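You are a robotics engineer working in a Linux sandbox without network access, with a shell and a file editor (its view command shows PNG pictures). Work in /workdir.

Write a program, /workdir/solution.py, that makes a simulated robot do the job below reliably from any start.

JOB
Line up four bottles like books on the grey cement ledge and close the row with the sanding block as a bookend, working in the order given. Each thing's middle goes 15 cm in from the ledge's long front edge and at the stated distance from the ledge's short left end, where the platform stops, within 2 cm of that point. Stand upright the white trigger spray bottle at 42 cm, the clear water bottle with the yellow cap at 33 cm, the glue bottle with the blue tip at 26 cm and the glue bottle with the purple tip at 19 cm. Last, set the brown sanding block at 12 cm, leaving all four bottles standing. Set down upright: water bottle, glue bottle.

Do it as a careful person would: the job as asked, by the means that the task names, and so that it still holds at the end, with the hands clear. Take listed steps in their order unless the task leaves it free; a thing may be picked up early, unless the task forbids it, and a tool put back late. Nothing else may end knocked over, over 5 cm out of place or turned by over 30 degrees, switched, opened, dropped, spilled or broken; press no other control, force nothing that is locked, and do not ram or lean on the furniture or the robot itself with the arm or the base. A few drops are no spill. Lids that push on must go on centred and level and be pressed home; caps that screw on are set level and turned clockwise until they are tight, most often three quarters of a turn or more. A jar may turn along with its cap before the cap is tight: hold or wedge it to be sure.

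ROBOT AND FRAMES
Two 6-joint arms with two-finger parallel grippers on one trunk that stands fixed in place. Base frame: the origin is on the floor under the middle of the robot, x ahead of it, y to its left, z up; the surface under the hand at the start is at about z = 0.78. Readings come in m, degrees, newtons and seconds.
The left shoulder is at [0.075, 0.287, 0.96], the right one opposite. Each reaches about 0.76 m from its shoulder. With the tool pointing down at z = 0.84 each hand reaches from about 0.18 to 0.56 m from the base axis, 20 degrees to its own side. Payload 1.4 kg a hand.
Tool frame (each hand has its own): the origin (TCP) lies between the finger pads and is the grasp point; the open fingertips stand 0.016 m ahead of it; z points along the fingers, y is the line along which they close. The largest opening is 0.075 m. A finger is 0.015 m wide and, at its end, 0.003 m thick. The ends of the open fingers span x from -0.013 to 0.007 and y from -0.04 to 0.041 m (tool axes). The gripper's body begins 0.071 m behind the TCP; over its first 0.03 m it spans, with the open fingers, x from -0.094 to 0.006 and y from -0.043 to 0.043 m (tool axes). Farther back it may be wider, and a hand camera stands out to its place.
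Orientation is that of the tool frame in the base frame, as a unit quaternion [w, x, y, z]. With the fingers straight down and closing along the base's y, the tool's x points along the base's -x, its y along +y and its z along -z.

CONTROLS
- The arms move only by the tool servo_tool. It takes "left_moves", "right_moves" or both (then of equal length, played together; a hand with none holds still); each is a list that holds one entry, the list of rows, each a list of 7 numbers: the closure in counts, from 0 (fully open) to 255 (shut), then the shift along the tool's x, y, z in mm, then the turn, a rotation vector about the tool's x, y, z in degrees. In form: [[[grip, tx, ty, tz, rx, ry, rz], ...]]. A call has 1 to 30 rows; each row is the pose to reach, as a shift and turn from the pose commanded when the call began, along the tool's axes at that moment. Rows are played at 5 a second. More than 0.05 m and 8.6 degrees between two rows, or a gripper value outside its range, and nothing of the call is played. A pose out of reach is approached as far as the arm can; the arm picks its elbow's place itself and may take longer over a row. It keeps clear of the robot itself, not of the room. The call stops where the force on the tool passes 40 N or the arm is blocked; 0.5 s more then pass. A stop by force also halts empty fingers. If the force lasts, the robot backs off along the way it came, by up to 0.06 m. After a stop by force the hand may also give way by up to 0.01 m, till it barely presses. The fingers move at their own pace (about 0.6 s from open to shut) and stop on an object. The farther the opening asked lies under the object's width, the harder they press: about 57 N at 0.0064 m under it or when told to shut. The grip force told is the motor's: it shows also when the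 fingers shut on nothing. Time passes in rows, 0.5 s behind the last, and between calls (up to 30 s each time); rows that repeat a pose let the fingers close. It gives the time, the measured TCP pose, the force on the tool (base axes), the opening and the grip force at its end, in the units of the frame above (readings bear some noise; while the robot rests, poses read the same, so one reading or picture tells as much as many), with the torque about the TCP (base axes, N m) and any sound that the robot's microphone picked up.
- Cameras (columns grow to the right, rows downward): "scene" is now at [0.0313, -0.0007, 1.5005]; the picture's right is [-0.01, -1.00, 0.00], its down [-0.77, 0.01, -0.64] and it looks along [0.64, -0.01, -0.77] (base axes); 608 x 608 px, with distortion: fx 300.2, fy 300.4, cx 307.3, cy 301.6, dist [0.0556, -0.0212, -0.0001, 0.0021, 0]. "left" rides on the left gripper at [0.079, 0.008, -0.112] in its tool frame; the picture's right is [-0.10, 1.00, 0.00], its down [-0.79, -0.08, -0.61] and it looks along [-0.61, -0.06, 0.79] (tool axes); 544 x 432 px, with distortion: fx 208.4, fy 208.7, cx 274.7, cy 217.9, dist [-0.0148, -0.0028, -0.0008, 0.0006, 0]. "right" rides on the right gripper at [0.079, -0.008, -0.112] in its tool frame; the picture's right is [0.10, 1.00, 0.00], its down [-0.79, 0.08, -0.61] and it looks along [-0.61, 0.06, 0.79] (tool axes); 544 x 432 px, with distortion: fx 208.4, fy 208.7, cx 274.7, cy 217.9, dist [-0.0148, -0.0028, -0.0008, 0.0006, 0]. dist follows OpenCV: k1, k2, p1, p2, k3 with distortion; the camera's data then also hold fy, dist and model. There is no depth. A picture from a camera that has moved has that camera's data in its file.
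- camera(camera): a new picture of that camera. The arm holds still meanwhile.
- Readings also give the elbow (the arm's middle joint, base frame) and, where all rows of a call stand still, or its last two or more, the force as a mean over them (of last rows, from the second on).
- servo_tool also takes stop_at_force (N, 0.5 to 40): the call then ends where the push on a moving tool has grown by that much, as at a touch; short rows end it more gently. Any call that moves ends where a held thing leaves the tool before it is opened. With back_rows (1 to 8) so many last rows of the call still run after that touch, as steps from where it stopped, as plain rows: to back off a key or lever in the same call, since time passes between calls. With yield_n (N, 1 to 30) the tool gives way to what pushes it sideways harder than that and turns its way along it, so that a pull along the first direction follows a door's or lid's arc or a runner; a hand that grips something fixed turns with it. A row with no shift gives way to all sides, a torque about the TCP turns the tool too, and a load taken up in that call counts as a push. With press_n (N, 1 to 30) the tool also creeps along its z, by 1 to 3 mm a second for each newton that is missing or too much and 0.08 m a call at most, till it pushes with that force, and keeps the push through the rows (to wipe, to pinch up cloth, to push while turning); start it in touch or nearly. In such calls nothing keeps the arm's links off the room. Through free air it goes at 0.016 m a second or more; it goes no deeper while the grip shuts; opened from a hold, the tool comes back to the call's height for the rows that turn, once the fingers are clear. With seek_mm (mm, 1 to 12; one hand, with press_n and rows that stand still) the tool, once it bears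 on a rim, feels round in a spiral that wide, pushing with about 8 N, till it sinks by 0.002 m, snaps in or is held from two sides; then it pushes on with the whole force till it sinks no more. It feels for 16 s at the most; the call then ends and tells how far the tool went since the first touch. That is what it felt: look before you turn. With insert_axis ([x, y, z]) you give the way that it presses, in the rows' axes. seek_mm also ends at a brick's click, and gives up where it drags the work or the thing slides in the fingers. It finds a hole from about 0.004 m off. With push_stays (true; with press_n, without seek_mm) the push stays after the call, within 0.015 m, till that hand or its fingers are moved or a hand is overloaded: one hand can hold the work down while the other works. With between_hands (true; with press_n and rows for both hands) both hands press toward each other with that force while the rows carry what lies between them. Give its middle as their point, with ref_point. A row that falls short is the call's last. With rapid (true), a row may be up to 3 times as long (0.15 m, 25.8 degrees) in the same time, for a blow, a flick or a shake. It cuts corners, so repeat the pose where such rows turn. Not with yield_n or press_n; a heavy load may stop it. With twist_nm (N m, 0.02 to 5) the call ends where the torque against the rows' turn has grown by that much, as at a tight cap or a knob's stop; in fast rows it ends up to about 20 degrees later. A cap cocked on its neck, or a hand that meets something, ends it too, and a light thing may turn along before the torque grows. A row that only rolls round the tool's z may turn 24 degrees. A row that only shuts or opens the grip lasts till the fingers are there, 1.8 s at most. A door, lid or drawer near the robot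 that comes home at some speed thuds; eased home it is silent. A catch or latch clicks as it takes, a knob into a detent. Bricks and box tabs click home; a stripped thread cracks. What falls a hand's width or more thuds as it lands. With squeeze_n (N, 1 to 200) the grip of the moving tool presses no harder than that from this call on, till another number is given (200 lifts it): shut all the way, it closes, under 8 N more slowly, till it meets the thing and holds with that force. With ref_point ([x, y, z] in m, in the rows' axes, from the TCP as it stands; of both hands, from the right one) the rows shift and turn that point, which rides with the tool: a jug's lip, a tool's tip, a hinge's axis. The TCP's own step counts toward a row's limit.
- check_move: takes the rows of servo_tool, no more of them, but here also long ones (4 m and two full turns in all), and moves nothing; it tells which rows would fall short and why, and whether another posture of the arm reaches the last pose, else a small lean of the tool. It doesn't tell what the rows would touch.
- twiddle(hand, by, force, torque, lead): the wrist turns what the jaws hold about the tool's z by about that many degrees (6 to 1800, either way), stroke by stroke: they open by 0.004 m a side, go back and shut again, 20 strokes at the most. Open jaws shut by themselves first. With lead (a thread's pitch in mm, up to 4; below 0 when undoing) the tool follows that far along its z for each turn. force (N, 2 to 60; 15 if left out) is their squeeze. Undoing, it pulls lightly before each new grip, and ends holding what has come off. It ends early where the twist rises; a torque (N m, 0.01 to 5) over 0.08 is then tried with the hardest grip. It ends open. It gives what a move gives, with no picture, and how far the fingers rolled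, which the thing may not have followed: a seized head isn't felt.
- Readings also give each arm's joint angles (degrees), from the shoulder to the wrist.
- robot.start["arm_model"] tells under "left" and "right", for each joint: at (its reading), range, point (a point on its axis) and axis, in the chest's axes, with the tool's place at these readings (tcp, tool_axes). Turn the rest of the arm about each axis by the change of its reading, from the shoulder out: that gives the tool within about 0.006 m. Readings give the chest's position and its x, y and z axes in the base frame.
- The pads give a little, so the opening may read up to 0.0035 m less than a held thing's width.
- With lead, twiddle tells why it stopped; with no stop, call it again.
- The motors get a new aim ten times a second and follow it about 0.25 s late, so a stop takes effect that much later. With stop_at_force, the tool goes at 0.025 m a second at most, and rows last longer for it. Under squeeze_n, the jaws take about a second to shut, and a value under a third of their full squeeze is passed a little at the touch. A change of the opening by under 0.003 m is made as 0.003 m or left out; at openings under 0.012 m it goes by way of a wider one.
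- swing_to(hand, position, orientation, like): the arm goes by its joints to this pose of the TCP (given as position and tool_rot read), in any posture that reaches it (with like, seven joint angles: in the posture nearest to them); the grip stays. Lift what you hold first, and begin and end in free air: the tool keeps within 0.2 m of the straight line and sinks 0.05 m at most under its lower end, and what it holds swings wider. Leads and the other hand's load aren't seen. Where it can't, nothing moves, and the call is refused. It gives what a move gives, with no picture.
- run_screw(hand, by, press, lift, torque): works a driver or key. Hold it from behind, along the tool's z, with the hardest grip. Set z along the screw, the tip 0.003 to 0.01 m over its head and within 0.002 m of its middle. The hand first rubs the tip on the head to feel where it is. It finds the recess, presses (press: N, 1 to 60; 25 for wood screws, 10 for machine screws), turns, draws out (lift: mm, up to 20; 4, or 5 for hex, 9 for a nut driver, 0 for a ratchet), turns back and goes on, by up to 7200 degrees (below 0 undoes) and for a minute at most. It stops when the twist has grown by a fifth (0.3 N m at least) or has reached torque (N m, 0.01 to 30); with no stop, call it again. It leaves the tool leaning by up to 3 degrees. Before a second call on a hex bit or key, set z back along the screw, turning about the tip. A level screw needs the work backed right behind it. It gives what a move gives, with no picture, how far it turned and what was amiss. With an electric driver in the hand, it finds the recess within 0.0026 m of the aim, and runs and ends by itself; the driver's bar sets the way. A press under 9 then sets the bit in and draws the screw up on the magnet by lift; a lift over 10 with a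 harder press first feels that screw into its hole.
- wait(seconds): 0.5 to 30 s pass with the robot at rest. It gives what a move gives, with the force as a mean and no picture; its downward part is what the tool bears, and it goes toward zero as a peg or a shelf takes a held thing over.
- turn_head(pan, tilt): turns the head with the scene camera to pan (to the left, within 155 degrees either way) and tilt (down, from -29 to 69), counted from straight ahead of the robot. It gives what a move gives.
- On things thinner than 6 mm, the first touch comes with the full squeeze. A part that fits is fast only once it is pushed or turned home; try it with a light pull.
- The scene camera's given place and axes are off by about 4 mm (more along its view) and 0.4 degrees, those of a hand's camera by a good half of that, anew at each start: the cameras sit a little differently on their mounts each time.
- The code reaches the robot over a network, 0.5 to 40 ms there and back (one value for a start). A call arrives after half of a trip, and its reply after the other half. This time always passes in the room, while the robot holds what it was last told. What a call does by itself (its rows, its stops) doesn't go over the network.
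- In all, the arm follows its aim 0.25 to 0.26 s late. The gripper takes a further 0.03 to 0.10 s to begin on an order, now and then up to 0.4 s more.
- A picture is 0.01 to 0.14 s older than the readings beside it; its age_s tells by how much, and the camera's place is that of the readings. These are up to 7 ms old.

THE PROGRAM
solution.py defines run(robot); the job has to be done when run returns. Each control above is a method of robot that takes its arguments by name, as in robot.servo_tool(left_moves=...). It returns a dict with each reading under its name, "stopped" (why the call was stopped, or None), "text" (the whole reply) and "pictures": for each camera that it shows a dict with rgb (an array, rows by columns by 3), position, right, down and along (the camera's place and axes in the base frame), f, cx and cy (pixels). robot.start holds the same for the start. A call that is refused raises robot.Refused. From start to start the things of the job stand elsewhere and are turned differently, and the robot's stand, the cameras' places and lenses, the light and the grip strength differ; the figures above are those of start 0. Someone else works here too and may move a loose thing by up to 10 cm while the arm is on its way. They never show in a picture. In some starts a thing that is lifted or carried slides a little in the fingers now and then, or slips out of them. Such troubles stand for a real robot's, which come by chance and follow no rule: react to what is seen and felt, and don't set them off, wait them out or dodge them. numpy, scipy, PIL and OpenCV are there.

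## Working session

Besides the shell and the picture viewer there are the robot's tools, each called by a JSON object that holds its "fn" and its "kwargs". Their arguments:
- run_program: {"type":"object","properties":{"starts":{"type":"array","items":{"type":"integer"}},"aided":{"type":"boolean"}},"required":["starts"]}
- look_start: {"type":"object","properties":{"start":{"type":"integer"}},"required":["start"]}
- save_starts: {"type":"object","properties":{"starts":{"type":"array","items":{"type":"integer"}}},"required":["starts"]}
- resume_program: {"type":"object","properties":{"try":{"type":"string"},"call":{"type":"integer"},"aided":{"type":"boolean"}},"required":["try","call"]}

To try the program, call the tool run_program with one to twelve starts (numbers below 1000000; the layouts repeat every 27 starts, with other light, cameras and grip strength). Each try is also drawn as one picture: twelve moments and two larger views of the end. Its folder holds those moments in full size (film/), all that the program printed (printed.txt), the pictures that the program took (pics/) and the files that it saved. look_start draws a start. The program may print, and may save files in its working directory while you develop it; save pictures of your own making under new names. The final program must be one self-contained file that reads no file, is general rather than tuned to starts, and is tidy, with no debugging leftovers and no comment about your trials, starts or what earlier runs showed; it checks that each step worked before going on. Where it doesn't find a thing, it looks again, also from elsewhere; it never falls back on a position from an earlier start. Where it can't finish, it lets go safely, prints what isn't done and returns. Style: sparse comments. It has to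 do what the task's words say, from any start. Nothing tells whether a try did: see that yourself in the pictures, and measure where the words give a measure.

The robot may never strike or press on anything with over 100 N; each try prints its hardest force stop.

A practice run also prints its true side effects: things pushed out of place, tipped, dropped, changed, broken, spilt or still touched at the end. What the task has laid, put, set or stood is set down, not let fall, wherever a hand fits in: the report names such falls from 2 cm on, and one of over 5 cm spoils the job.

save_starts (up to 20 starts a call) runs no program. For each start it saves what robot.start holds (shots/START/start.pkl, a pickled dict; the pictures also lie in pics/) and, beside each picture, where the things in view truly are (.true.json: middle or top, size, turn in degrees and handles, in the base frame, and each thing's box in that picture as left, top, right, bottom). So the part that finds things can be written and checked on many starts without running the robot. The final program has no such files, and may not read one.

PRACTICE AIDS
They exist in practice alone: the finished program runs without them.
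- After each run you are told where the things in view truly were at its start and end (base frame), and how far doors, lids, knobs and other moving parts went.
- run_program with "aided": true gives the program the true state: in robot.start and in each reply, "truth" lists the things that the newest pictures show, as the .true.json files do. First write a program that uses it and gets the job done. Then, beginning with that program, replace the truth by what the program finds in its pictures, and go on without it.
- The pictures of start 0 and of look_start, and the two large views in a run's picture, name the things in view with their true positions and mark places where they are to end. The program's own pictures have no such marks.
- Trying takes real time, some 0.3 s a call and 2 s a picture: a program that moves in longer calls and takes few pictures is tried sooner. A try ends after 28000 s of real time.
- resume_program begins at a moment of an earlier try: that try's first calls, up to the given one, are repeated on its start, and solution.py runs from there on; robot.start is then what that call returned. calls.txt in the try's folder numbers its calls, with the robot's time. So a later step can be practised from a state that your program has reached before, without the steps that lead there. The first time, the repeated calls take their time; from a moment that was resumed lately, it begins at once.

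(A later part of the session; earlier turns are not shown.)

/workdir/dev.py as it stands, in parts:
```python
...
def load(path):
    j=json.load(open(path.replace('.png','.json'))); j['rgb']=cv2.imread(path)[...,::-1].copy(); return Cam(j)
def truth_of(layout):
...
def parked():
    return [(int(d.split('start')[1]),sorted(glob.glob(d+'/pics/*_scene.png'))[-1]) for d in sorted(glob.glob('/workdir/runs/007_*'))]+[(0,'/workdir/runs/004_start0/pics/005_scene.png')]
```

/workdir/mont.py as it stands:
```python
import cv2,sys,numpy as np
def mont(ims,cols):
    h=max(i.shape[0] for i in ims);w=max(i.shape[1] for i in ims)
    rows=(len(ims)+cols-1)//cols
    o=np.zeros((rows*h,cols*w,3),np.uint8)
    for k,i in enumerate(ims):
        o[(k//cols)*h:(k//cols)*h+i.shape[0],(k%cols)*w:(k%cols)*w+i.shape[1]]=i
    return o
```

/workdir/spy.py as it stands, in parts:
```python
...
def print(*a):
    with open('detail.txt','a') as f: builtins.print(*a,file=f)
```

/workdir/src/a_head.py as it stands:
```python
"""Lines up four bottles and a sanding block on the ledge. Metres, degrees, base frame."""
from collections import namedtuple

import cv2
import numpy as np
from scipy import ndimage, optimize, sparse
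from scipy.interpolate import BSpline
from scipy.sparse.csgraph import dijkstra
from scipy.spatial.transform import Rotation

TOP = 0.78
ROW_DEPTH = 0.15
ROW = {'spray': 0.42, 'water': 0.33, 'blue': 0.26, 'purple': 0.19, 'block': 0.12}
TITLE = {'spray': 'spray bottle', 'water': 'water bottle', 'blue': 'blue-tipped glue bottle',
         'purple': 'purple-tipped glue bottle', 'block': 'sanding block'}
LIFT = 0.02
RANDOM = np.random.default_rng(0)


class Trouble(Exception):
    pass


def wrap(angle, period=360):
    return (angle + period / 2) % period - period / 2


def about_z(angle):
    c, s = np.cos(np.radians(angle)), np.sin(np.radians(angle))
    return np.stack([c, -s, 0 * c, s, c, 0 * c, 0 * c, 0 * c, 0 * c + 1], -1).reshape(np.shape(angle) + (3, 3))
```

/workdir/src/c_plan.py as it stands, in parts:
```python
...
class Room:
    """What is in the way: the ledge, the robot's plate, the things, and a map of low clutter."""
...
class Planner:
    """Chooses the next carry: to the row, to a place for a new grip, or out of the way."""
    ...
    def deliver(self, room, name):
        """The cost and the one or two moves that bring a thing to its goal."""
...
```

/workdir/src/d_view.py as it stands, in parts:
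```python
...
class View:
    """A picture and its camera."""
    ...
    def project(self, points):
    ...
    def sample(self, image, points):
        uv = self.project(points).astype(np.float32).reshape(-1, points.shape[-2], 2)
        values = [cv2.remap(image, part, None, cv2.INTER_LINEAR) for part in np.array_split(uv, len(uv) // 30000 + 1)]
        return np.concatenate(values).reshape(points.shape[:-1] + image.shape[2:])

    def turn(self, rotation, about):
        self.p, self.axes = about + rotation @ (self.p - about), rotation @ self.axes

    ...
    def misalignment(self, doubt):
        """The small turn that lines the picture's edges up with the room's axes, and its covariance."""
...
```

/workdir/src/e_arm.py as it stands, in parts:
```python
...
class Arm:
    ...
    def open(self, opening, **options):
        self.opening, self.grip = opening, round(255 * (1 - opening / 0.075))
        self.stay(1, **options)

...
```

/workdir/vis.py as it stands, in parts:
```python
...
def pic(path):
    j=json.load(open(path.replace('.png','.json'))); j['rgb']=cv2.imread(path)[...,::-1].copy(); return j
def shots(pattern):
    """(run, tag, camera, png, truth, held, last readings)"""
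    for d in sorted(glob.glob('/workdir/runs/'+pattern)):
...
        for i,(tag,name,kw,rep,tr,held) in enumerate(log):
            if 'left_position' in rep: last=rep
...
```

```bash
cd /workdir; cat exp2.py; cat vis.py dev.py spy.py
```

```text
YAW={'spray':0,'water':0,'blue':0,'purple':0,'block':90}
def job(R):
    arms={h:Arm(R,h) for h in BASE}
    def pose(n): t=R.truth[n]; return np.array([*t['centre'][:2],t['yaw']+180])
    def look(c,tag): R.tag=tag; R.camera(camera=c)
    def show(tag,a,n):
        t=R.truth[n]; print(f"  {tag} miss{((a.pose[:3]-a.p)*1000).round().astype(int)} W{a.load:.1f}/{a.weigh():.1f} w{a.width*1000:.1f} t-tcp{((np.array(t['centre'])-a.p)*1000).round().astype(int)} z{(t['foot_top_z'][0]-TOP)*1000:.0f} tilt{t['tilt']}")
    R.turn_head(pan=0,tilt=53); look('scene','first')
    c=R.truth['cement end']['top']; corner=np.array([c[0]-.22,c[1]+.275])
    room=lambda: Room(corner,{n:pose(n) for n in ROW})
    for h in BASE: arms[h].travel(room(),PARK[h])
    goals={n:np.array([corner[0]+ROW_DEPTH,corner[1]-ROW[n]+(0.008 if n=='block' else -0.002 if n=='purple' else 0),YAW[n]]) for n in ROW}
    P=Planner(goals); todo=list(ROW); look('scene','survey')
    for k in range(12):
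        if np.linalg.norm(pose(todo[0])[:2]-goals[todo[0]][:2])<0.015: todo.pop(0)
        if not todo or any(R.truth[n]['tilt']>30 for n in ROW): break
        m=P.next_move(room(),todo); n=m.name; a=arms[m.hand]
        print(n,m.hand,m.hold.pitch,m.path[0].round(2),m.path[-1].round(2))
        before=room().things; g=grasp_pose(m.hold,*m.path[0])+[0,0,0.003,0,0]
        R.tag='go'; a.open(m.hold.opening); a.travel(room(),backed_off(g,m.hold.way)); show('pre',a,n); a.settle()
        look(m.hand,'pre'); look('scene','pre')
        moved=[k for k in ROW if np.linalg.norm(pose(k)[:2]-before[k][:2])>0.005]
        if moved:
            print('MOVED',[(k,before[k],pose(k)) for k in moved]); a.travel(room(),PARK[m.hand]); look('scene','survey'); continue
        R.tag='in'; a.follow(g,0.012); a.settle(); look(m.hand,'at'); show('at',a,n)
        R.tag='shut'; R.held=n; a.open(0); look(m.hand,'shut'); show('shut',a,n)
        R.tag='lift'; a.follow(g+[0,0,LIFT,0,0],0.005,load={'spray':4.5,'water':4,'block':.3}.get(n,2)); show('lift',a,n)
        for i in range(4):
            w=a.weigh()
            if abs(w-a.load)<0.3: break
            a.stay(3,load=w); show('weigh',a,n)
        a.settle(); look(m.hand,'lifted'); show('lifted',a,n)
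        free=room().without(n)
        def cost(p): return free.arm_cost(m.hand,grasp_pose(m.hold,*np.moveaxis(p,-1,0))+[0,0,LIFT,0,0],m.hold.width)+free.thing_cost(n,p-[0,0,m.turn])
        knots=np.stack([np.interp(np.linspace(0,1,8),np.linspace(0,1,len(m.path)),v) for v in m.path.T],-1)
        path,cs=route(cost,knots,np.array([.012,.012,8]))
        R.tag='carry'; ok=a.follow(grasp_pose(m.hold,*path.T)+[0,0,LIFT+0.003,0,0],0.014,5)
        show('carried',a,n)
        if not ok: print('STOP',a.stopped)
        a.settle(); look(m.hand,'over'); look('scene','over'); show('over',a,n)
        R.tag='down'; a.follow(a.pose-[0,0,LIFT,0,0],0.004); show('down',a,n)
        a.send(np.linspace(a.pose,a.pose-[0,0,0.003,0,0],5),load=0); look(m.hand,'down'); show('rest',a,n)
        R.tag='open'; a.open(m.hold.opening); show('open',a,n)
        R.tag='out'; a.follow(backed_off(a.pose,m.hold.way),0.015); look(m.hand,'out'); R.held=None; a.travel(room(),PARK[m.hand])
        look('scene','survey'); print('  err',((pose(n)[:2]-m.path[-1,:2])*1000).round(),'tilt',R.truth[n]['tilt'],'yaw',pose(n)[2],'maxcost',cs.max().round(1),'trim',a.trim.round(1))
import pickle, json, glob, sys, re
for f in ['a_head','b_shapes','c_plan','d_view','e_arm']: exec(open(f'/workdir/src/{f}.py').read())
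from mont import mont
def pic(path):
    j=json.load(open(path.replace('.png','.json'))); j['rgb']=cv2.imread(path)[...,::-1].copy(); return j
def shots(pattern):
    """(run, tag, camera, png, truth, held, last readings)"""
    for d in sorted(glob.glob('/workdir/runs/'+pattern)):
        log=pickle.load(open(d+'/log.pkl','rb')); last=None; P=iter([p for p in sorted(glob.glob(d+'/pics/*.png'),key=lambda p:int(p.split('/')[-1].split('_')[0])) if '/000_' not in p])
        for i,(tag,name,kw,rep,tr,held) in enumerate(log):
            if 'left_position' in rep: last=rep
            if name=='camera': yield d.split('/')[-1],tag,kw['camera'],next(P),tr,held,last
def hand_state(rep,h):
    w,x,y,z=rep[h+'_tool_rot']; return np.array(rep[h+'_position']),Rotation.from_quat([x,y,z,w]).as_matrix(),rep[h+'_grip_width']
def view_of(s):
    v=View(pic(s[3]))
    for h in BASE:
        p,A,w=hand_state(s[6],h); c,r=arm_balls(p,A,posture(h,p,A)[2],w); v.hide(c,r+0.003)
    return v
import pickle, json, glob, sys
for f in ['kin','cam','devmove']: exec(open(f'/workdir/parts/{f}.py').read())
from mont import mont
def load(path):
    j=json.load(open(path.replace('.png','.json'))); j['rgb']=cv2.imread(path)[...,::-1].copy(); return Cam(j)
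def truth_of(layout):
    th={}
    for c in ['scene','left','right']:
        for t in json.load(open(f'/workdir/shots/{layout%27}/pics/000_{c}.true.json'))['things']:
            n=t['name']
            if n=='glue bottle': th.setdefault('g',{})[t['centre'][1]]=t
            else: th[n]=t
    g=[th['g'][k] for k in sorted(th['g'])]
    o={'spray':th['spray bottle'],'water':th['water bottle'],'blue':g[0],'purple':g[1],'block':th['sanding block']}
    o={k:np.array([*v['centre'][:2],v['yaw']+180]) for k,v in o.items()}
    c=th['cement end']['top']; o['corner']=np.array([c[0]-0.22,c[1]+0.275]); return o
def parked():
    return [(int(d.split('start')[1]),sorted(glob.glob(d+'/pics/*_scene.png'))[-1]) for d in sorted(glob.glob('/workdir/runs/007_*'))]+[(0,'/workdir/runs/004_start0/pics/005_scene.png')]
import pickle, time
class Spy:
    def __init__(s, r):
        s.r=r; s.start=r.start; s.log=[]; s.tag=''; s.truth={}; s.Refused=r.Refused; s.held=None; s.n=0; s.take(r.start)
    def take(s, rep):
        T=rep.get('truth') or []
        if isinstance(T,dict): T=T['things']
        glue=[t for t in T if t['name']=='glue bottle']
        for t in T:
            n={'spray bottle':'spray','water bottle':'water','sanding block':'block'}.get(t['name'],t['name'])
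            if n=='glue bottle':
                c=np.array(t['centre'][:2])
                if 'blue' in s.truth and 'purple' in s.truth:
                    d={k:np.linalg.norm(np.array(s.truth[k]['centre'][:2])-c) for k in ['blue','purple']}
                    n=min(d,key=d.get)
                    if s.held in d:
                        o='blue' if s.held=='purple' else 'purple'
                        n=o if d[o]<0.02 else s.held
                    elif len(glue)==2 and d[n]>0.003:
                        o=[g for g in glue if g is not t][0]
                        e={k:np.linalg.norm(np.array(s.truth[k]['centre'][:2])-o['centre'][:2]) for k in d}
                        if min(e.values())<0.003: n=max(e,key=e.get)
                else: n='blue' if round(t['centre'][1]*100)%5==4 else 'purple'
            s.truth[n]=t
    def __getattr__(s,name):
        def f(**kw):
            rep=getattr(s.r,name)(**kw); s.take(rep); s.n+=1
            s.log.append((s.tag,name,kw,{k:v for k,v in rep.items() if k not in('pictures','truth')},dict(s.truth),s.held))
            return rep
        return f
def run(robot):
    R=Spy(robot)
    try: job(R)
    finally: pickle.dump(R.log,open('log.pkl','wb'))
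import builtins
def print(*a):
    with open('detail.txt','a') as f: builtins.print(*a,file=f)
```

```bash
cd /workdir; cat mont.py; cat > t11.py <<'E'
from vis import *
S=list(shots('010_start33'))
for i,s in enumerate(S[:26]): print(i,s[1],s[2],s[3].split('/')[-1],s[5])
s=S[1]; im=cv2.imread(s[3]); cv2.imwrite('v/a.png',cv2.resize(im,None,fx=2,fy=2,interpolation=cv2.INTER_CUBIC))
for k in ROW: print(k,{a:b for a,b in s[4][k].items() if a!='box'})
print(list(s[4]))
E
python t11.py | cut -c1-400
```

```text
import cv2,sys,numpy as np
def mont(ims,cols):
    h=max(i.shape[0] for i in ims);w=max(i.shape[1] for i in ims)
    rows=(len(ims)+cols-1)//cols
    o=np.zeros((rows*h,cols*w,3),np.uint8)
    for k,i in enumerate(ims):
        o[(k//cols)*h:(k//cols)*h+i.shape[0],(k%cols)*w:(k%cols)*w+i.shape[1]]=i
    return o
0 first scene 002_scene.png None
1 survey scene 006_scene.png None
2 pre left 012_left.png None
3 pre scene 013_scene.png None
4 at left 017_left.png None
5 shut left 019_left.png blue
6 lifted left 029_left.png blue
7 over left 033_left.png blue
8 over scene 034_scene.png blue
9 down left 037_left.png blue
10 out left 041_left.png blue
11 survey scene 043_scene.png None
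12 pre left 049_left.png None
13 pre scene 050_scene.png None
14 at left 054_left.png None
15 shut left 057_left.png block
16 lifted left 061_left.png block
17 over left 064_left.png block
18 over scene 065_scene.png block
19 down left 068_left.png block
20 out left 072_left.png block
21 survey scene 074_scene.png None
22 pre right 078_right.png None
23 pre scene 079_scene.png None
24 at right 083_right.png None
25 shut right 086_right.png spray
spray {'name': 'spray bottle', 'centre': [0.445, -0.206, 0.915], 'size': [0.111, 0.058, 0.27], 'yaw': -90.0, 'tilt': 0, 'foot_top_z': [0.78, 1.05]}
water {'name': 'water bottle', 'centre': [0.719, -0.067, 0.886], 'size': [0.064, 0.064, 0.213], 'yaw': -1.0, 'tilt': 0, 'foot_top_z': [0.78, 0.993]}
blue {'name': 'glue bottle', 'centre': [0.68, 0.04, 0.867], 'size': [0.066, 0.042, 0.175], 'yaw': -90.0, 'tilt': 0, 'foot_top_z': [0.78, 0.955]}
purple {'name': 'glue bottle', 'centre': [0.68, 0.15, 0.867], 'size': [0.066, 0.042, 0.175], 'yaw': -90.0, 'tilt': 0, 'foot_top_z': [0.78, 0.955]}
block {'name': 'sanding block', 'centre': [0.418, 0.055, 0.795], 'size': [0.11, 0.062, 0.03], 'yaw': -90.0, 'tilt': 0, 'foot_top_z': [0.78, 0.81]}
['spray', 'cement end', 'water', 'blue', 'purple', 'block', 'spray bottle trigger', 'paint brush', 'rubber stamp', 'ink pad']
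```

View /workdir/v/a.png

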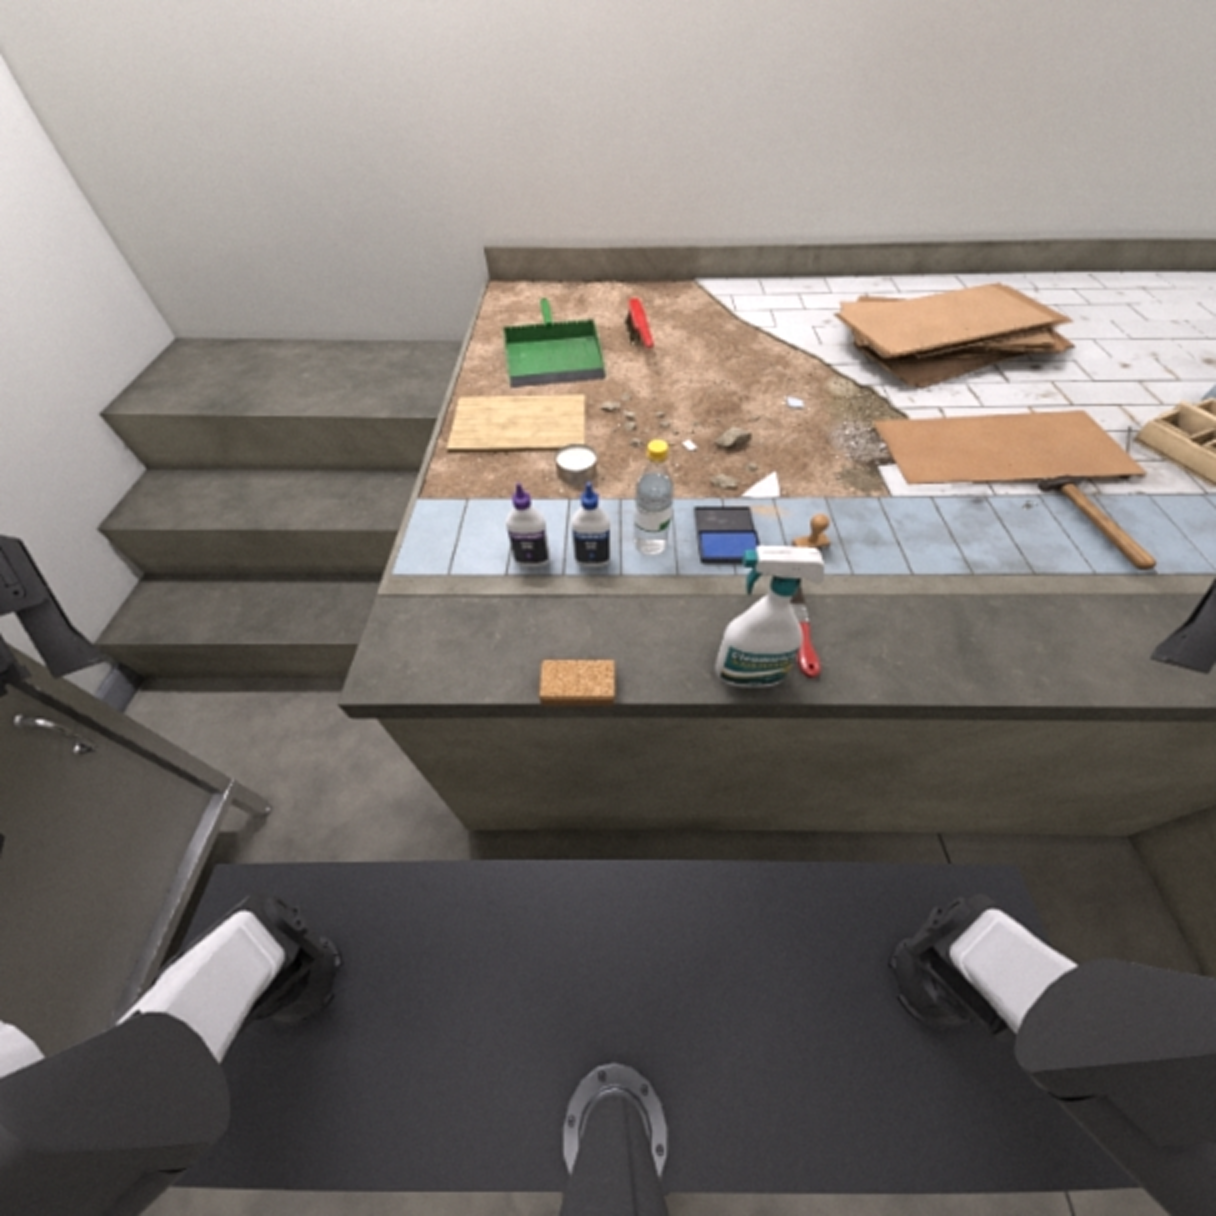

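```bash
cd /workdir; cat > t12.py <<'E'
from vis import *
from dev import parked, truth_of
exec(open('src/a_head.py').read())
ims=[]
L=[(int(s[0].split('start')[1]),s[3]) for d in sorted(glob.glob('runs/009*')+glob.glob('runs/010*')) for s in list(shots(d[5:]))[1:2]]+parked()
for st,f in L:
    v=View(pic(f)); t,C=v.misalignment(0.5); v.turn(Rotation.from_rotvec(t).as_matrix(),v.p)
    c=truth_of(st)['corner']
    g=np.mgrid[0.1:-0.05:-0.001,0.06:-0.09:-0.001]; P=np.stack([g[0]+c[0],g[1]+c[1],0*g[0]+TOP],-1)
    im=v.sample(v.rgb,P).astype(float); im=np.clip(im*110/np.median(im),0,255).astype(np.uint8)[...,::-1].copy()
    im[100,::6]=(0,0,255); im[::6,60]=(0,0,255); im=cv2.resize(im,None,fx=1.5,fy=1.5); cv2.putText(im,str(st),(2,12),0,0.4,(0,255,0)); ims.append(im)
    print(st,np.degrees(t).round(2),np.degrees(np.sqrt(np.diag(C))).round(2))
cv2.imwrite('v/a.png',mont(ims,6))
E
python t12.py | head -30
```

```text
27 [ 0.17 -0.13  0.13] [0.12 0.15 0.09]
32 [ 0.04 -0.07 -0.15] [0.12 0.16 0.11]
28 [-0.07 -0.33 -0.21] [0.12 0.16 0.09]
30 [ 0.42  0.16 -0.1 ] [0.11 0.15 0.09]
33 [ 0.08 -0.45  0.04] [0.11 0.15 0.1 ]
35 [ 0.28 -0.44  0.08] [0.11 0.16 0.09]
40 [ 0.26 -0.03  0.42] [0.11 0.16 0.1 ]
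42 [-0.26 -0.35 -0.24] [0.12 0.15 0.1 ]
47 [ 0.01 -0.4  -0.37] [0.12 0.17 0.11]
50 [-0.27  0.08  0.04] [0.13 0.17 0.11]
108 [-0.17  0.1  -0.21] [0.12 0.15 0.1 ]
109 [-0.29 -0.32 -0.03] [0.12 0.15 0.09]
110 [ 0.57 -0.48 -0.07] [0.12 0.15 0.1 ]
111 [ 0.09  0.24 -0.08] [0.13 0.16 0.1 ]
112 [ 0.09 -0.09 -0.04] [0.12 0.16 0.1 ]
113 [-0.22 -0.18  0.07] [0.11 0.16 0.1 ]
114 [-0.14 -0.26 -0.13] [0.11 0.16 0.09]
115 [ 0.08  0.35 -0.01] [0.12 0.16 0.1 ]
116 [-0.06 -0.25  0.15] [0.11 0.16 0.09]
117 [-0.1   0.44  0.56] [0.12 0.16 0.09]
118 [-0.32  0.19  0.01] [0.12 0.16 0.1 ]
119 [ 0.13 -0.05 -0.1 ] [0.11 0.15 0.09]
0 [-0.42 -0.26 -0.18] [0.12 0.14 0.09]
```

View /workdir/v/a.png

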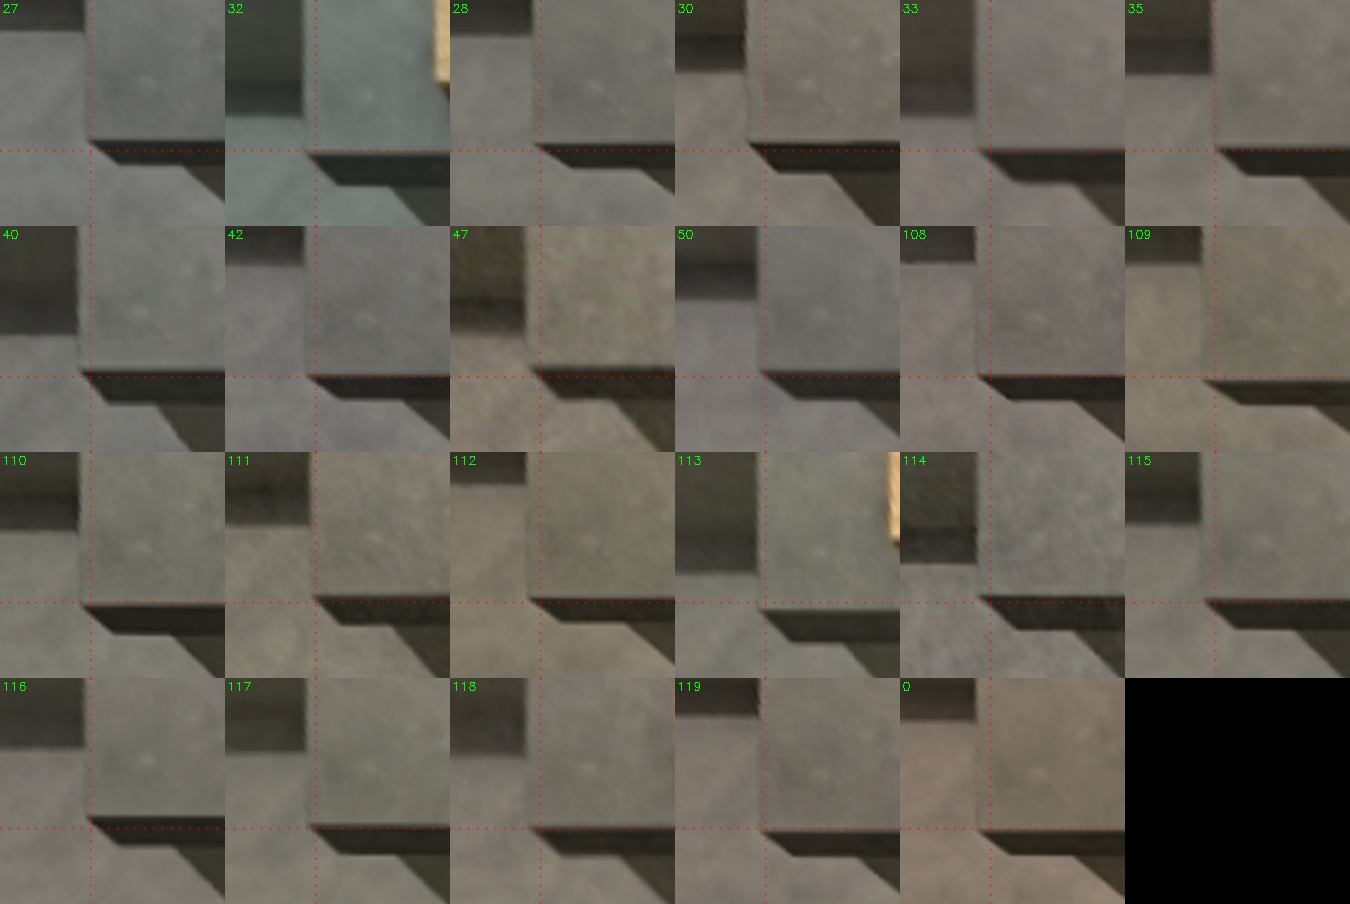

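```bash
cd /workdir; python - <<'E'
import json
j=json.load(open('shots/0/pics/000_scene.true.json'))
print({k:v for k,v in j.items() if k!='things'})
for t in j['things']: print(t)
E
ls start0/pics; python -c "
import cv2
im=cv2.imread('start0/pics/000_scene.png'); print(im.shape); cv2.imwrite('v/a.png',cv2.resize(im,None,fx=2,fy=2,interpolation=cv2.INTER_CUBIC))"
```

```text
{'time_s': 0.0}
{'name': 'spray bottle', 'centre': [0.371, -0.202, 0.915], 'size': [0.111, 0.058, 0.27], 'yaw': -90.0, 'tilt': 0, 'foot_top_z': [0.78, 1.05], 'box': [362, 312, 428, 391]}
{'name': 'cement end', 'top': [0.51, 0.08, 0.78], 'size': [0.48, 0.38], 'yaw': -90.0}
{'name': 'water bottle', 'centre': [0.646, -0.141, 0.886], 'size': [0.064, 0.064, 0.213], 'yaw': 89.0, 'tilt': 0, 'foot_top_z': [0.78, 0.993], 'box': [337, 248, 364, 306]}
{'name': 'glue bottle', 'centre': [0.58, -0.01, 0.867], 'size': [0.066, 0.042, 0.175], 'yaw': -90.0, 'tilt': 0, 'foot_top_z': [0.78, 0.955], 'box': [294, 273, 318, 320]}
{'name': 'glue bottle', 'centre': [0.58, 0.1, 0.867], 'size': [0.066, 0.042, 0.175], 'yaw': -90.0, 'tilt': 0, 'foot_top_z': [0.78, 0.955], 'box': [254, 286, 280, 319]}
{'name': 'sanding block', 'centre': [0.356, 0.185, 0.795], 'size': [0.11, 0.062, 0.03], 'yaw': -90.0, 'tilt': 0, 'foot_top_z': [0.78, 0.81], 'box': [201, 371, 252, 400]}
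{'name': 'spray bottle trigger', 'centre': [0.371, -0.165, 1.005], 'handles': [[0.371, -0.158, 1.0]], 'moves': 'turns', 'axis': [-1.0, 0.0, 0.0], 'pivot': [0.371, -0.169, 1.028], 'now': -0.0, 'shut_open': [0.0, 20.0], 'box': [380, 326, 390, 340]}
{'name': 'paint brush', 'centre': [0.43, -0.35, 0.788], 'size': [0.185, 0.035, 0.017], 'yaw': 0.0, 'tilt': 0, 'foot_top_z': [0.78, 0.797], 'handles': [[0.375, -0.35, 0.788]], 'box': [420, 328, 451, 395]}
{'name': 'rubber stamp', 'centre': [0.61, -0.41, 0.819], 'size': [0.062, 0.032, 0.078], 'yaw': -75.0, 'tilt': 0, 'foot_top_z': [0.78, 0.858], 'handles': [[0.61, -0.41, 0.841]], 'box': [426, 289, 450, 312]}
000_left.json
000_left.png
000_right.json
000_right.png
000_scene.json
000_scene.png
(608, 608, 3)
```

View /workdir/v/a.png

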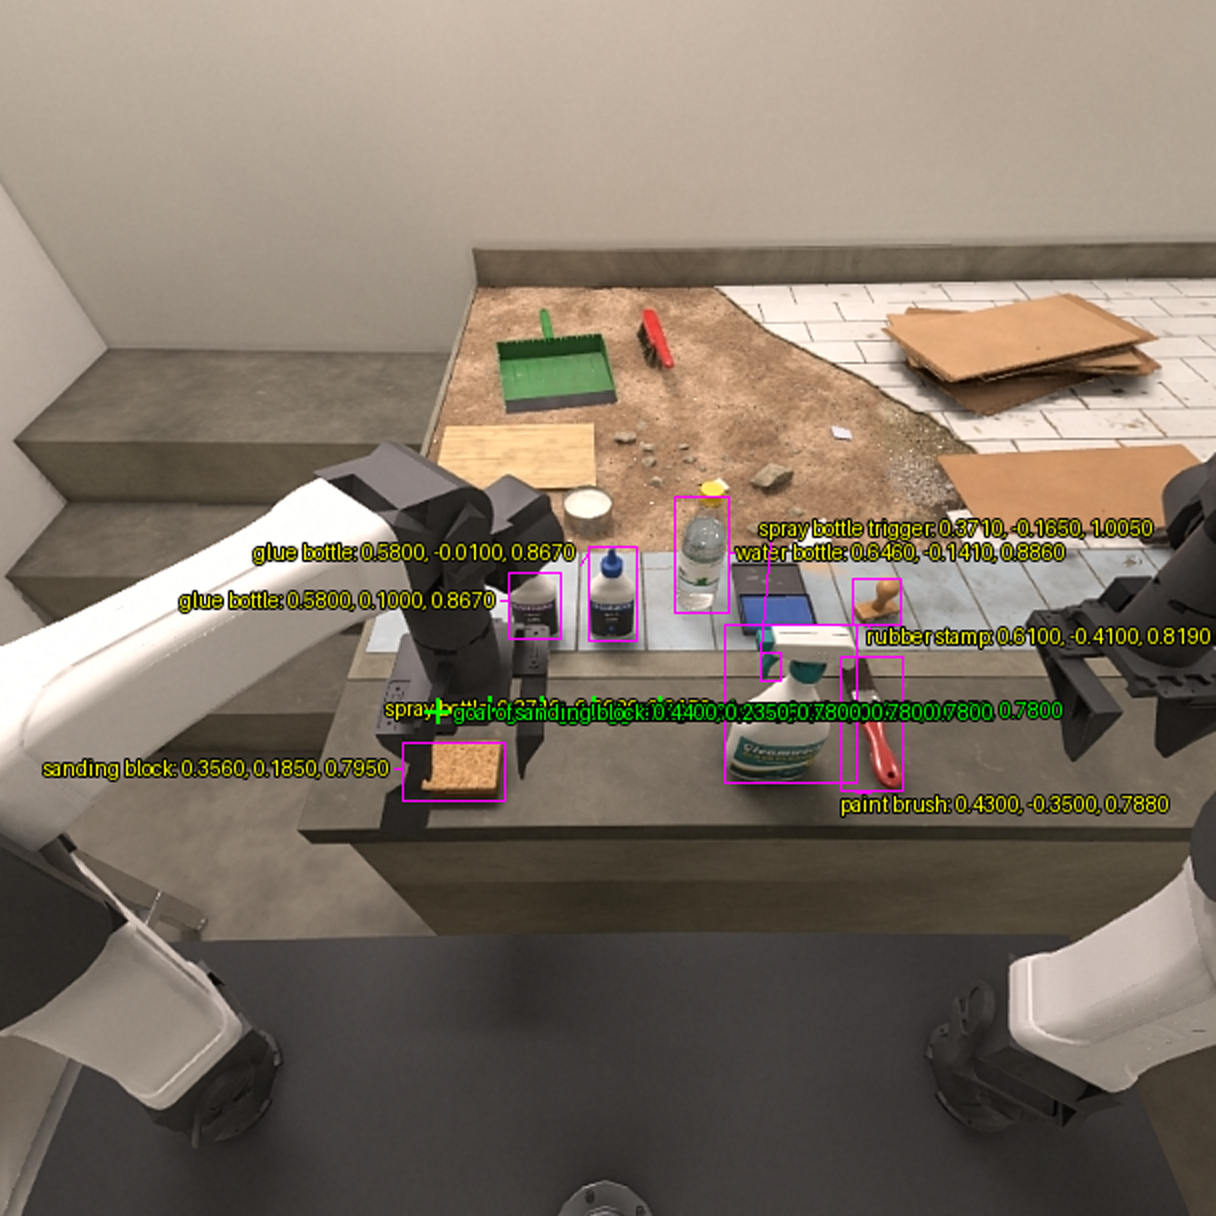

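```bash
cd /workdir; cat t7.py; cat > t13.py <<'E'
from dev import truth_of
for f in ['a_head','b_shapes','c_plan']: exec(open(f'/workdir/src/{f}.py').read())
SOLID['block'].holds=[Hold(z,b,p,(0,),0.062,0.075,0.06) for p,z in ((15,.021),(28,.021),(40,.021),(52,.022)) for b in (0.015,0.032)]
for L in range(0,27,2):
    t=truth_of(L); c=t.pop('corner')
    out=[]
    for yaw,v in ((90,.112),(0,.12),(0,.116)):
        goals={n:np.array([c[0]+.15,c[1]-ROW[n],0]) for n in ROW}; goals['block']=np.array([c[0]+.15,c[1]-v,yaw])
        room=Room(c,{**goals,'block':t['block']}); cost,mv=Planner(goals).deliver(room,'block')
        out.append(f"{cost:5.1f} "+' '.join(f"{m.hand[0]}p{m.hold.pitch}b{m.hold.back*1000:.0f} {m.path[0,2]:.0f}>{m.path[-1,2]:.0f}" for m in mv).ljust(38))
    print(L,c.round(2),(t['block'][:2]-c).round(2),*out)
E
python t13.py
```

```text
import time,sys
from dev import truth_of
for f in ['a_head','b_shapes','c_plan']: exec(open(f'src/{f}.py').read())
YAW={'spray':0,'water':0,'blue':0,'purple':0,'block':90}
def goal(c,n): return np.array([c[0]+ROW_DEPTH,c[1]-ROW[n]+(0.008 if n=='block' else 0),YAW[n]])
def desc(m,c,fin): return 'NONE' if m is None else f"{m.name[:3] if not fin else m.name[:3].upper()} {m.hand[0]}{m.hold.pitch} {m.path[0,2]:.0f}>{m.path[-1,2]:.0f} c{m.cost:.0f}"+('' if fin else f" ({(m.path[-1,0]-c[0])*100:.0f},{(c[1]-m.path[-1,1])*100:.0f})")
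def sim(t,c):
    room=Room(c,t); out=[]; P=Planner({n:goal(c,n) for n in ROW}); todo=list(ROW)
    for k in range(14):
        m=P.next_move(room,todo)
        if m is None: out.append('STUCK '+todo[0]); break
        fin=m.name==todo[0] and np.linalg.norm(m.path[-1,:2]-P.goals[m.name][:2])<1e-4 and abs(wrap(m.path[-1,2]-m.turn-YAW[m.name],min(180,SOLID[m.name].period)))<1
        out.append(desc(m,c,fin))
        room=room.having({m.name:P.goals[m.name] if fin else m.path[-1]-[0,0,m.turn]})
        if fin: todo.pop(0)
        if not todo: break
    return out
if __name__=='__main__':
  for l in eval(sys.argv[1]):
    t=truth_of(l); c=t.pop('corner'); t0=time.time()
    print(l,' | '.join(sim(t,c)),f'{time.time()-t0:.0f}s',flush=True)
0 [0.29 0.36] [ 0.07 -0.17]  14.7 lp40b32 -90>-90                        150.0                                        150.0                                       
2 [0.34 0.36] [ 0.07 -0.17]  19.1 lp52b32 -90>-60 lp40b15 -60>-90        150.0                                        150.0                                       
4 [0.29 0.36] [ 0.03 -0.3 ]  13.5 lp40b32 -90>-90                        150.0                                        150.0                                       
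6 [0.39 0.4 ] [ 0.03 -0.35]  21.0 lp15b32 -90>-90                        150.0                                        150.0                                       
8 [0.34 0.36] [ 0.06 -0.17]  14.1 lp40b32 -90>-90                        150.0                                        150.0                                       
10 [0.34 0.36] [ 0.05 -0.16]   7.4 lp40b32 -90>-90                        150.0                                        150.0                                       
12 [0.29 0.4 ] [ 0.04 -0.15]   8.2 lp28b32 -90>-90                        150.0                                        150.0                                       
14 [0.34 0.36] [ 0.07 -0.19] 150.0                                        150.0                                        150.0                                       
16 [0.34 0.36] [ 0.05 -0.16]   7.3 lp40b32 -90>-90                        150.0                                        150.0                                       
18 [0.34 0.36] [ 0.03 -0.19]   8.1 lp40b32 -90>-90                        150.0                                        150.0                                       
20 [0.39 0.36] [ 0.05 -0.22]  20.6 lp52b32 -90>-60 lp28b15 -60>-90        150.0                                        150.0                                       
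22 [0.34 0.4 ] [ 0.06 -0.19] 150.0                                        150.0                                        150.0                                       
24 [0.34 0.36] [ 0.07 -0.23] 150.0                                        150.0                                        150.0                                       
26 [0.34 0.4 ] [ 0.04 -0.19]  14.0 lp28b32 -90>-90                        150.0                                        150.0                                       
```

```bash
cd /workdir; cat > t14.py <<'E'
from vis import *
from dev import parked, truth_of
for f in ['a_head','b_shapes','c_plan','d_view','e_arm']: exec(open(f'/workdir/src/{f}.py').read())
L=[(int(s[0].split('start')[1]),s[3]) for d in sorted(glob.glob('runs/009*')+glob.glob('runs/010*')) for s in list(shots(d[5:]))[1:2]]+parked()
def hsv(v,p):
    c=v.sample(v.image,np.array(p,float).reshape(1,-1,3)).mean(1); h=cv2.cvtColor(c[None].astype(np.float32),cv2.COLOR_RGB2HSV)[0,0]; return f"{h[0]:3.0f},{h[1]:.2f},{h[2]:3.0f}"
rows=[]
for st,f in L:
    v=View(pic(f)); t,C=v.misalignment(0.5); v.turn(Rotation.from_rotvec(t).as_matrix(),v.p)
    T=truth_of(st); c=T['corner']
    cr=[]
    for n,z in (('water',.21),('blue',.145),('purple',.145),('spray',.23),('block',.02)):
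        u=v.project(np.array([*T[n][:2],TOP+z])).round().astype(int); r=14 if n in('water','blue','purple') else 28
        cr.append(cv2.resize(np.clip(v.image[u[1]-r:u[1]+r,u[0]-r:u[0]+r,::-1],0,255).astype(np.uint8),(112,112),interpolation=cv2.INTER_NEAREST))
    rows.append(np.vstack(cr))
    print(st,'ytop',hsv(v,[*T['water'][:2],TOP+.216]),'yside',hsv(v,[T['water'][0]-.016,T['water'][1],TOP+.208]),'b',hsv(v,[T['blue'][0]-.014,T['blue'][1],TOP+.144]),'ink',hsv(v,[c[0]+.315,c[1]-.615,TOP+.012]),'p',hsv(v,[T['purple'][0]-.014,T['purple'][1],TOP+.144]),'cork',hsv(v,[*T['block'][:2],TOP+.03]),'face',hsv(v,[T['block'][0]-.031,T['block'][1],TOP+.015]))
cv2.imwrite('v/a.png',mont(rows,12))
E
python t14.py | head -30
```

```text
27 ytop  47,0.63,265 yside  39,0.53,155 b 222,0.46, 77 ink 223,0.58,169 p 270,0.26, 78 cork  31,0.46,192 face  29,0.43, 37
32 ytop  53,0.43,255 yside  45,0.80,157 b 222,0.60,130 ink 222,0.54,188 p 268,0.44,116 cork  31,0.46,209 face  29,0.57, 85
28 ytop  49,0.60,251 yside  42,0.76,146 b 220,0.69, 76 ink 223,0.58,165 p 271,0.54, 62 cork  30,0.47,183 face  29,0.58, 42
30 ytop  48,0.56,249 yside  37,0.62,109 b 221,0.41, 71 ink 224,0.56,159 p 279,0.31, 60 cork  30,0.45,191 face  29,0.55, 41
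33 ytop  58,0.54,253 yside  41,0.74,152 b 222,0.63, 87 ink 223,0.55,184 p 270,0.49, 81 cork  29,0.47,201 face  28,0.59, 76
35 ytop  50,0.61,254 yside  43,0.85,133 b 222,0.62,108 ink 224,0.55,171 p 268,0.52, 96 cork  31,0.47,196 face  26,0.58, 59
40 ytop  49,0.63,262 yside  42,0.70,165 b 220,0.68, 78 ink 223,0.53,176 p 270,0.50, 67 cork  30,0.47,194 face  28,0.51, 65
42 ytop  49,0.62,256 yside  41,0.82,138 b 221,0.68, 92 ink 198,0.53,170 p 271,0.52, 80 cork  30,0.48,188 face  27,0.58, 67
47 ytop  48,0.59,232 yside  37,0.53,138 b 223,0.26, 82 ink  39,0.03,176 p 283,0.16, 79 cork  31,0.48,181 face  31,0.52, 46
50 ytop  60,0.29,256 yside  42,0.70,215 b 222,0.62,126 ink 221,0.55,249 p 268,0.47,116 cork  36,0.39,253 face  27,0.50, 82
108 ytop  48,0.68,229 yside  42,0.64,139 b 223,0.70, 69 ink 223,0.58,146 p 273,0.54, 61 cork  30,0.47,165 face  29,0.69, 45
109 ytop  54,0.51,246 yside  44,0.85,151 b 222,0.61,124 ink 222,0.58,172 p 270,0.48,105 cork  30,0.51,187 face  31,0.61, 93
110 ytop  48,0.67,256 yside  43,0.80,141 b 221,0.69, 91 ink 223,0.56,168 p 269,0.51, 79 cork  30,0.49,185 face  29,0.61, 66
111 ytop  55,0.51,252 yside  39,0.64,148 b 223,0.47, 80 ink 222,0.56,187 p 275,0.37, 71 cork  31,0.46,217 face  29,0.51, 53
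112 ytop  54,0.55,248 yside  41,0.68,159 b 220,0.65, 79 ink 223,0.57,174 p 273,0.49, 74 cork  31,0.49,188 face  27,0.53, 60
113 ytop  48,0.58,252 yside  44,0.82,166 b 222,0.49,146 ink 223,0.54,167 p 267,0.39,137 cork  30,0.46,194 face  30,0.59,100
114 ytop  47,0.66,249 yside  42,0.70,140 b 221,0.64, 70 ink 224,0.55,160 p 270,0.51, 58 cork  29,0.47,184 face  23,0.51, 62
115 ytop  49,0.65,253 yside  40,0.54,184 b 221,0.62, 70 ink 223,0.55,167 p 272,0.47, 66 cork  30,0.48,190 face  28,0.61, 48
116 ytop  53,0.60,256 yside  57,0.37,132 b 220,0.65, 76 ink 223,0.55,183 p 273,0.48, 62 cork  31,0.47,204 face  27,0.38, 45
117 ytop  48,0.62,245 yside  42,0.88,129 b 221,0.66, 98 ink 171,0.22, 53 p 270,0.50, 81 cork  31,0.49,176 face  29,0.65, 47
118 ytop  56,0.63,250 yside  38,0.24,228 b 222,0.61, 89 ink 224,0.55,183 p 269,0.50, 78 cork  30,0.47,209 face  29,0.62, 63
119 ytop  48,0.56,248 yside  44,0.90,130 b 222,0.53,127 ink 353,0.01,218 p 269,0.43,113 cork  30,0.52,166 face  28,0.69, 71
0 ytop  57,0.57,239 yside  43,0.83,147 b 222,0.65,103 ink 223,0.56,175 p 271,0.52, 90 cork  30,0.47,201 face  30,0.63, 71
```

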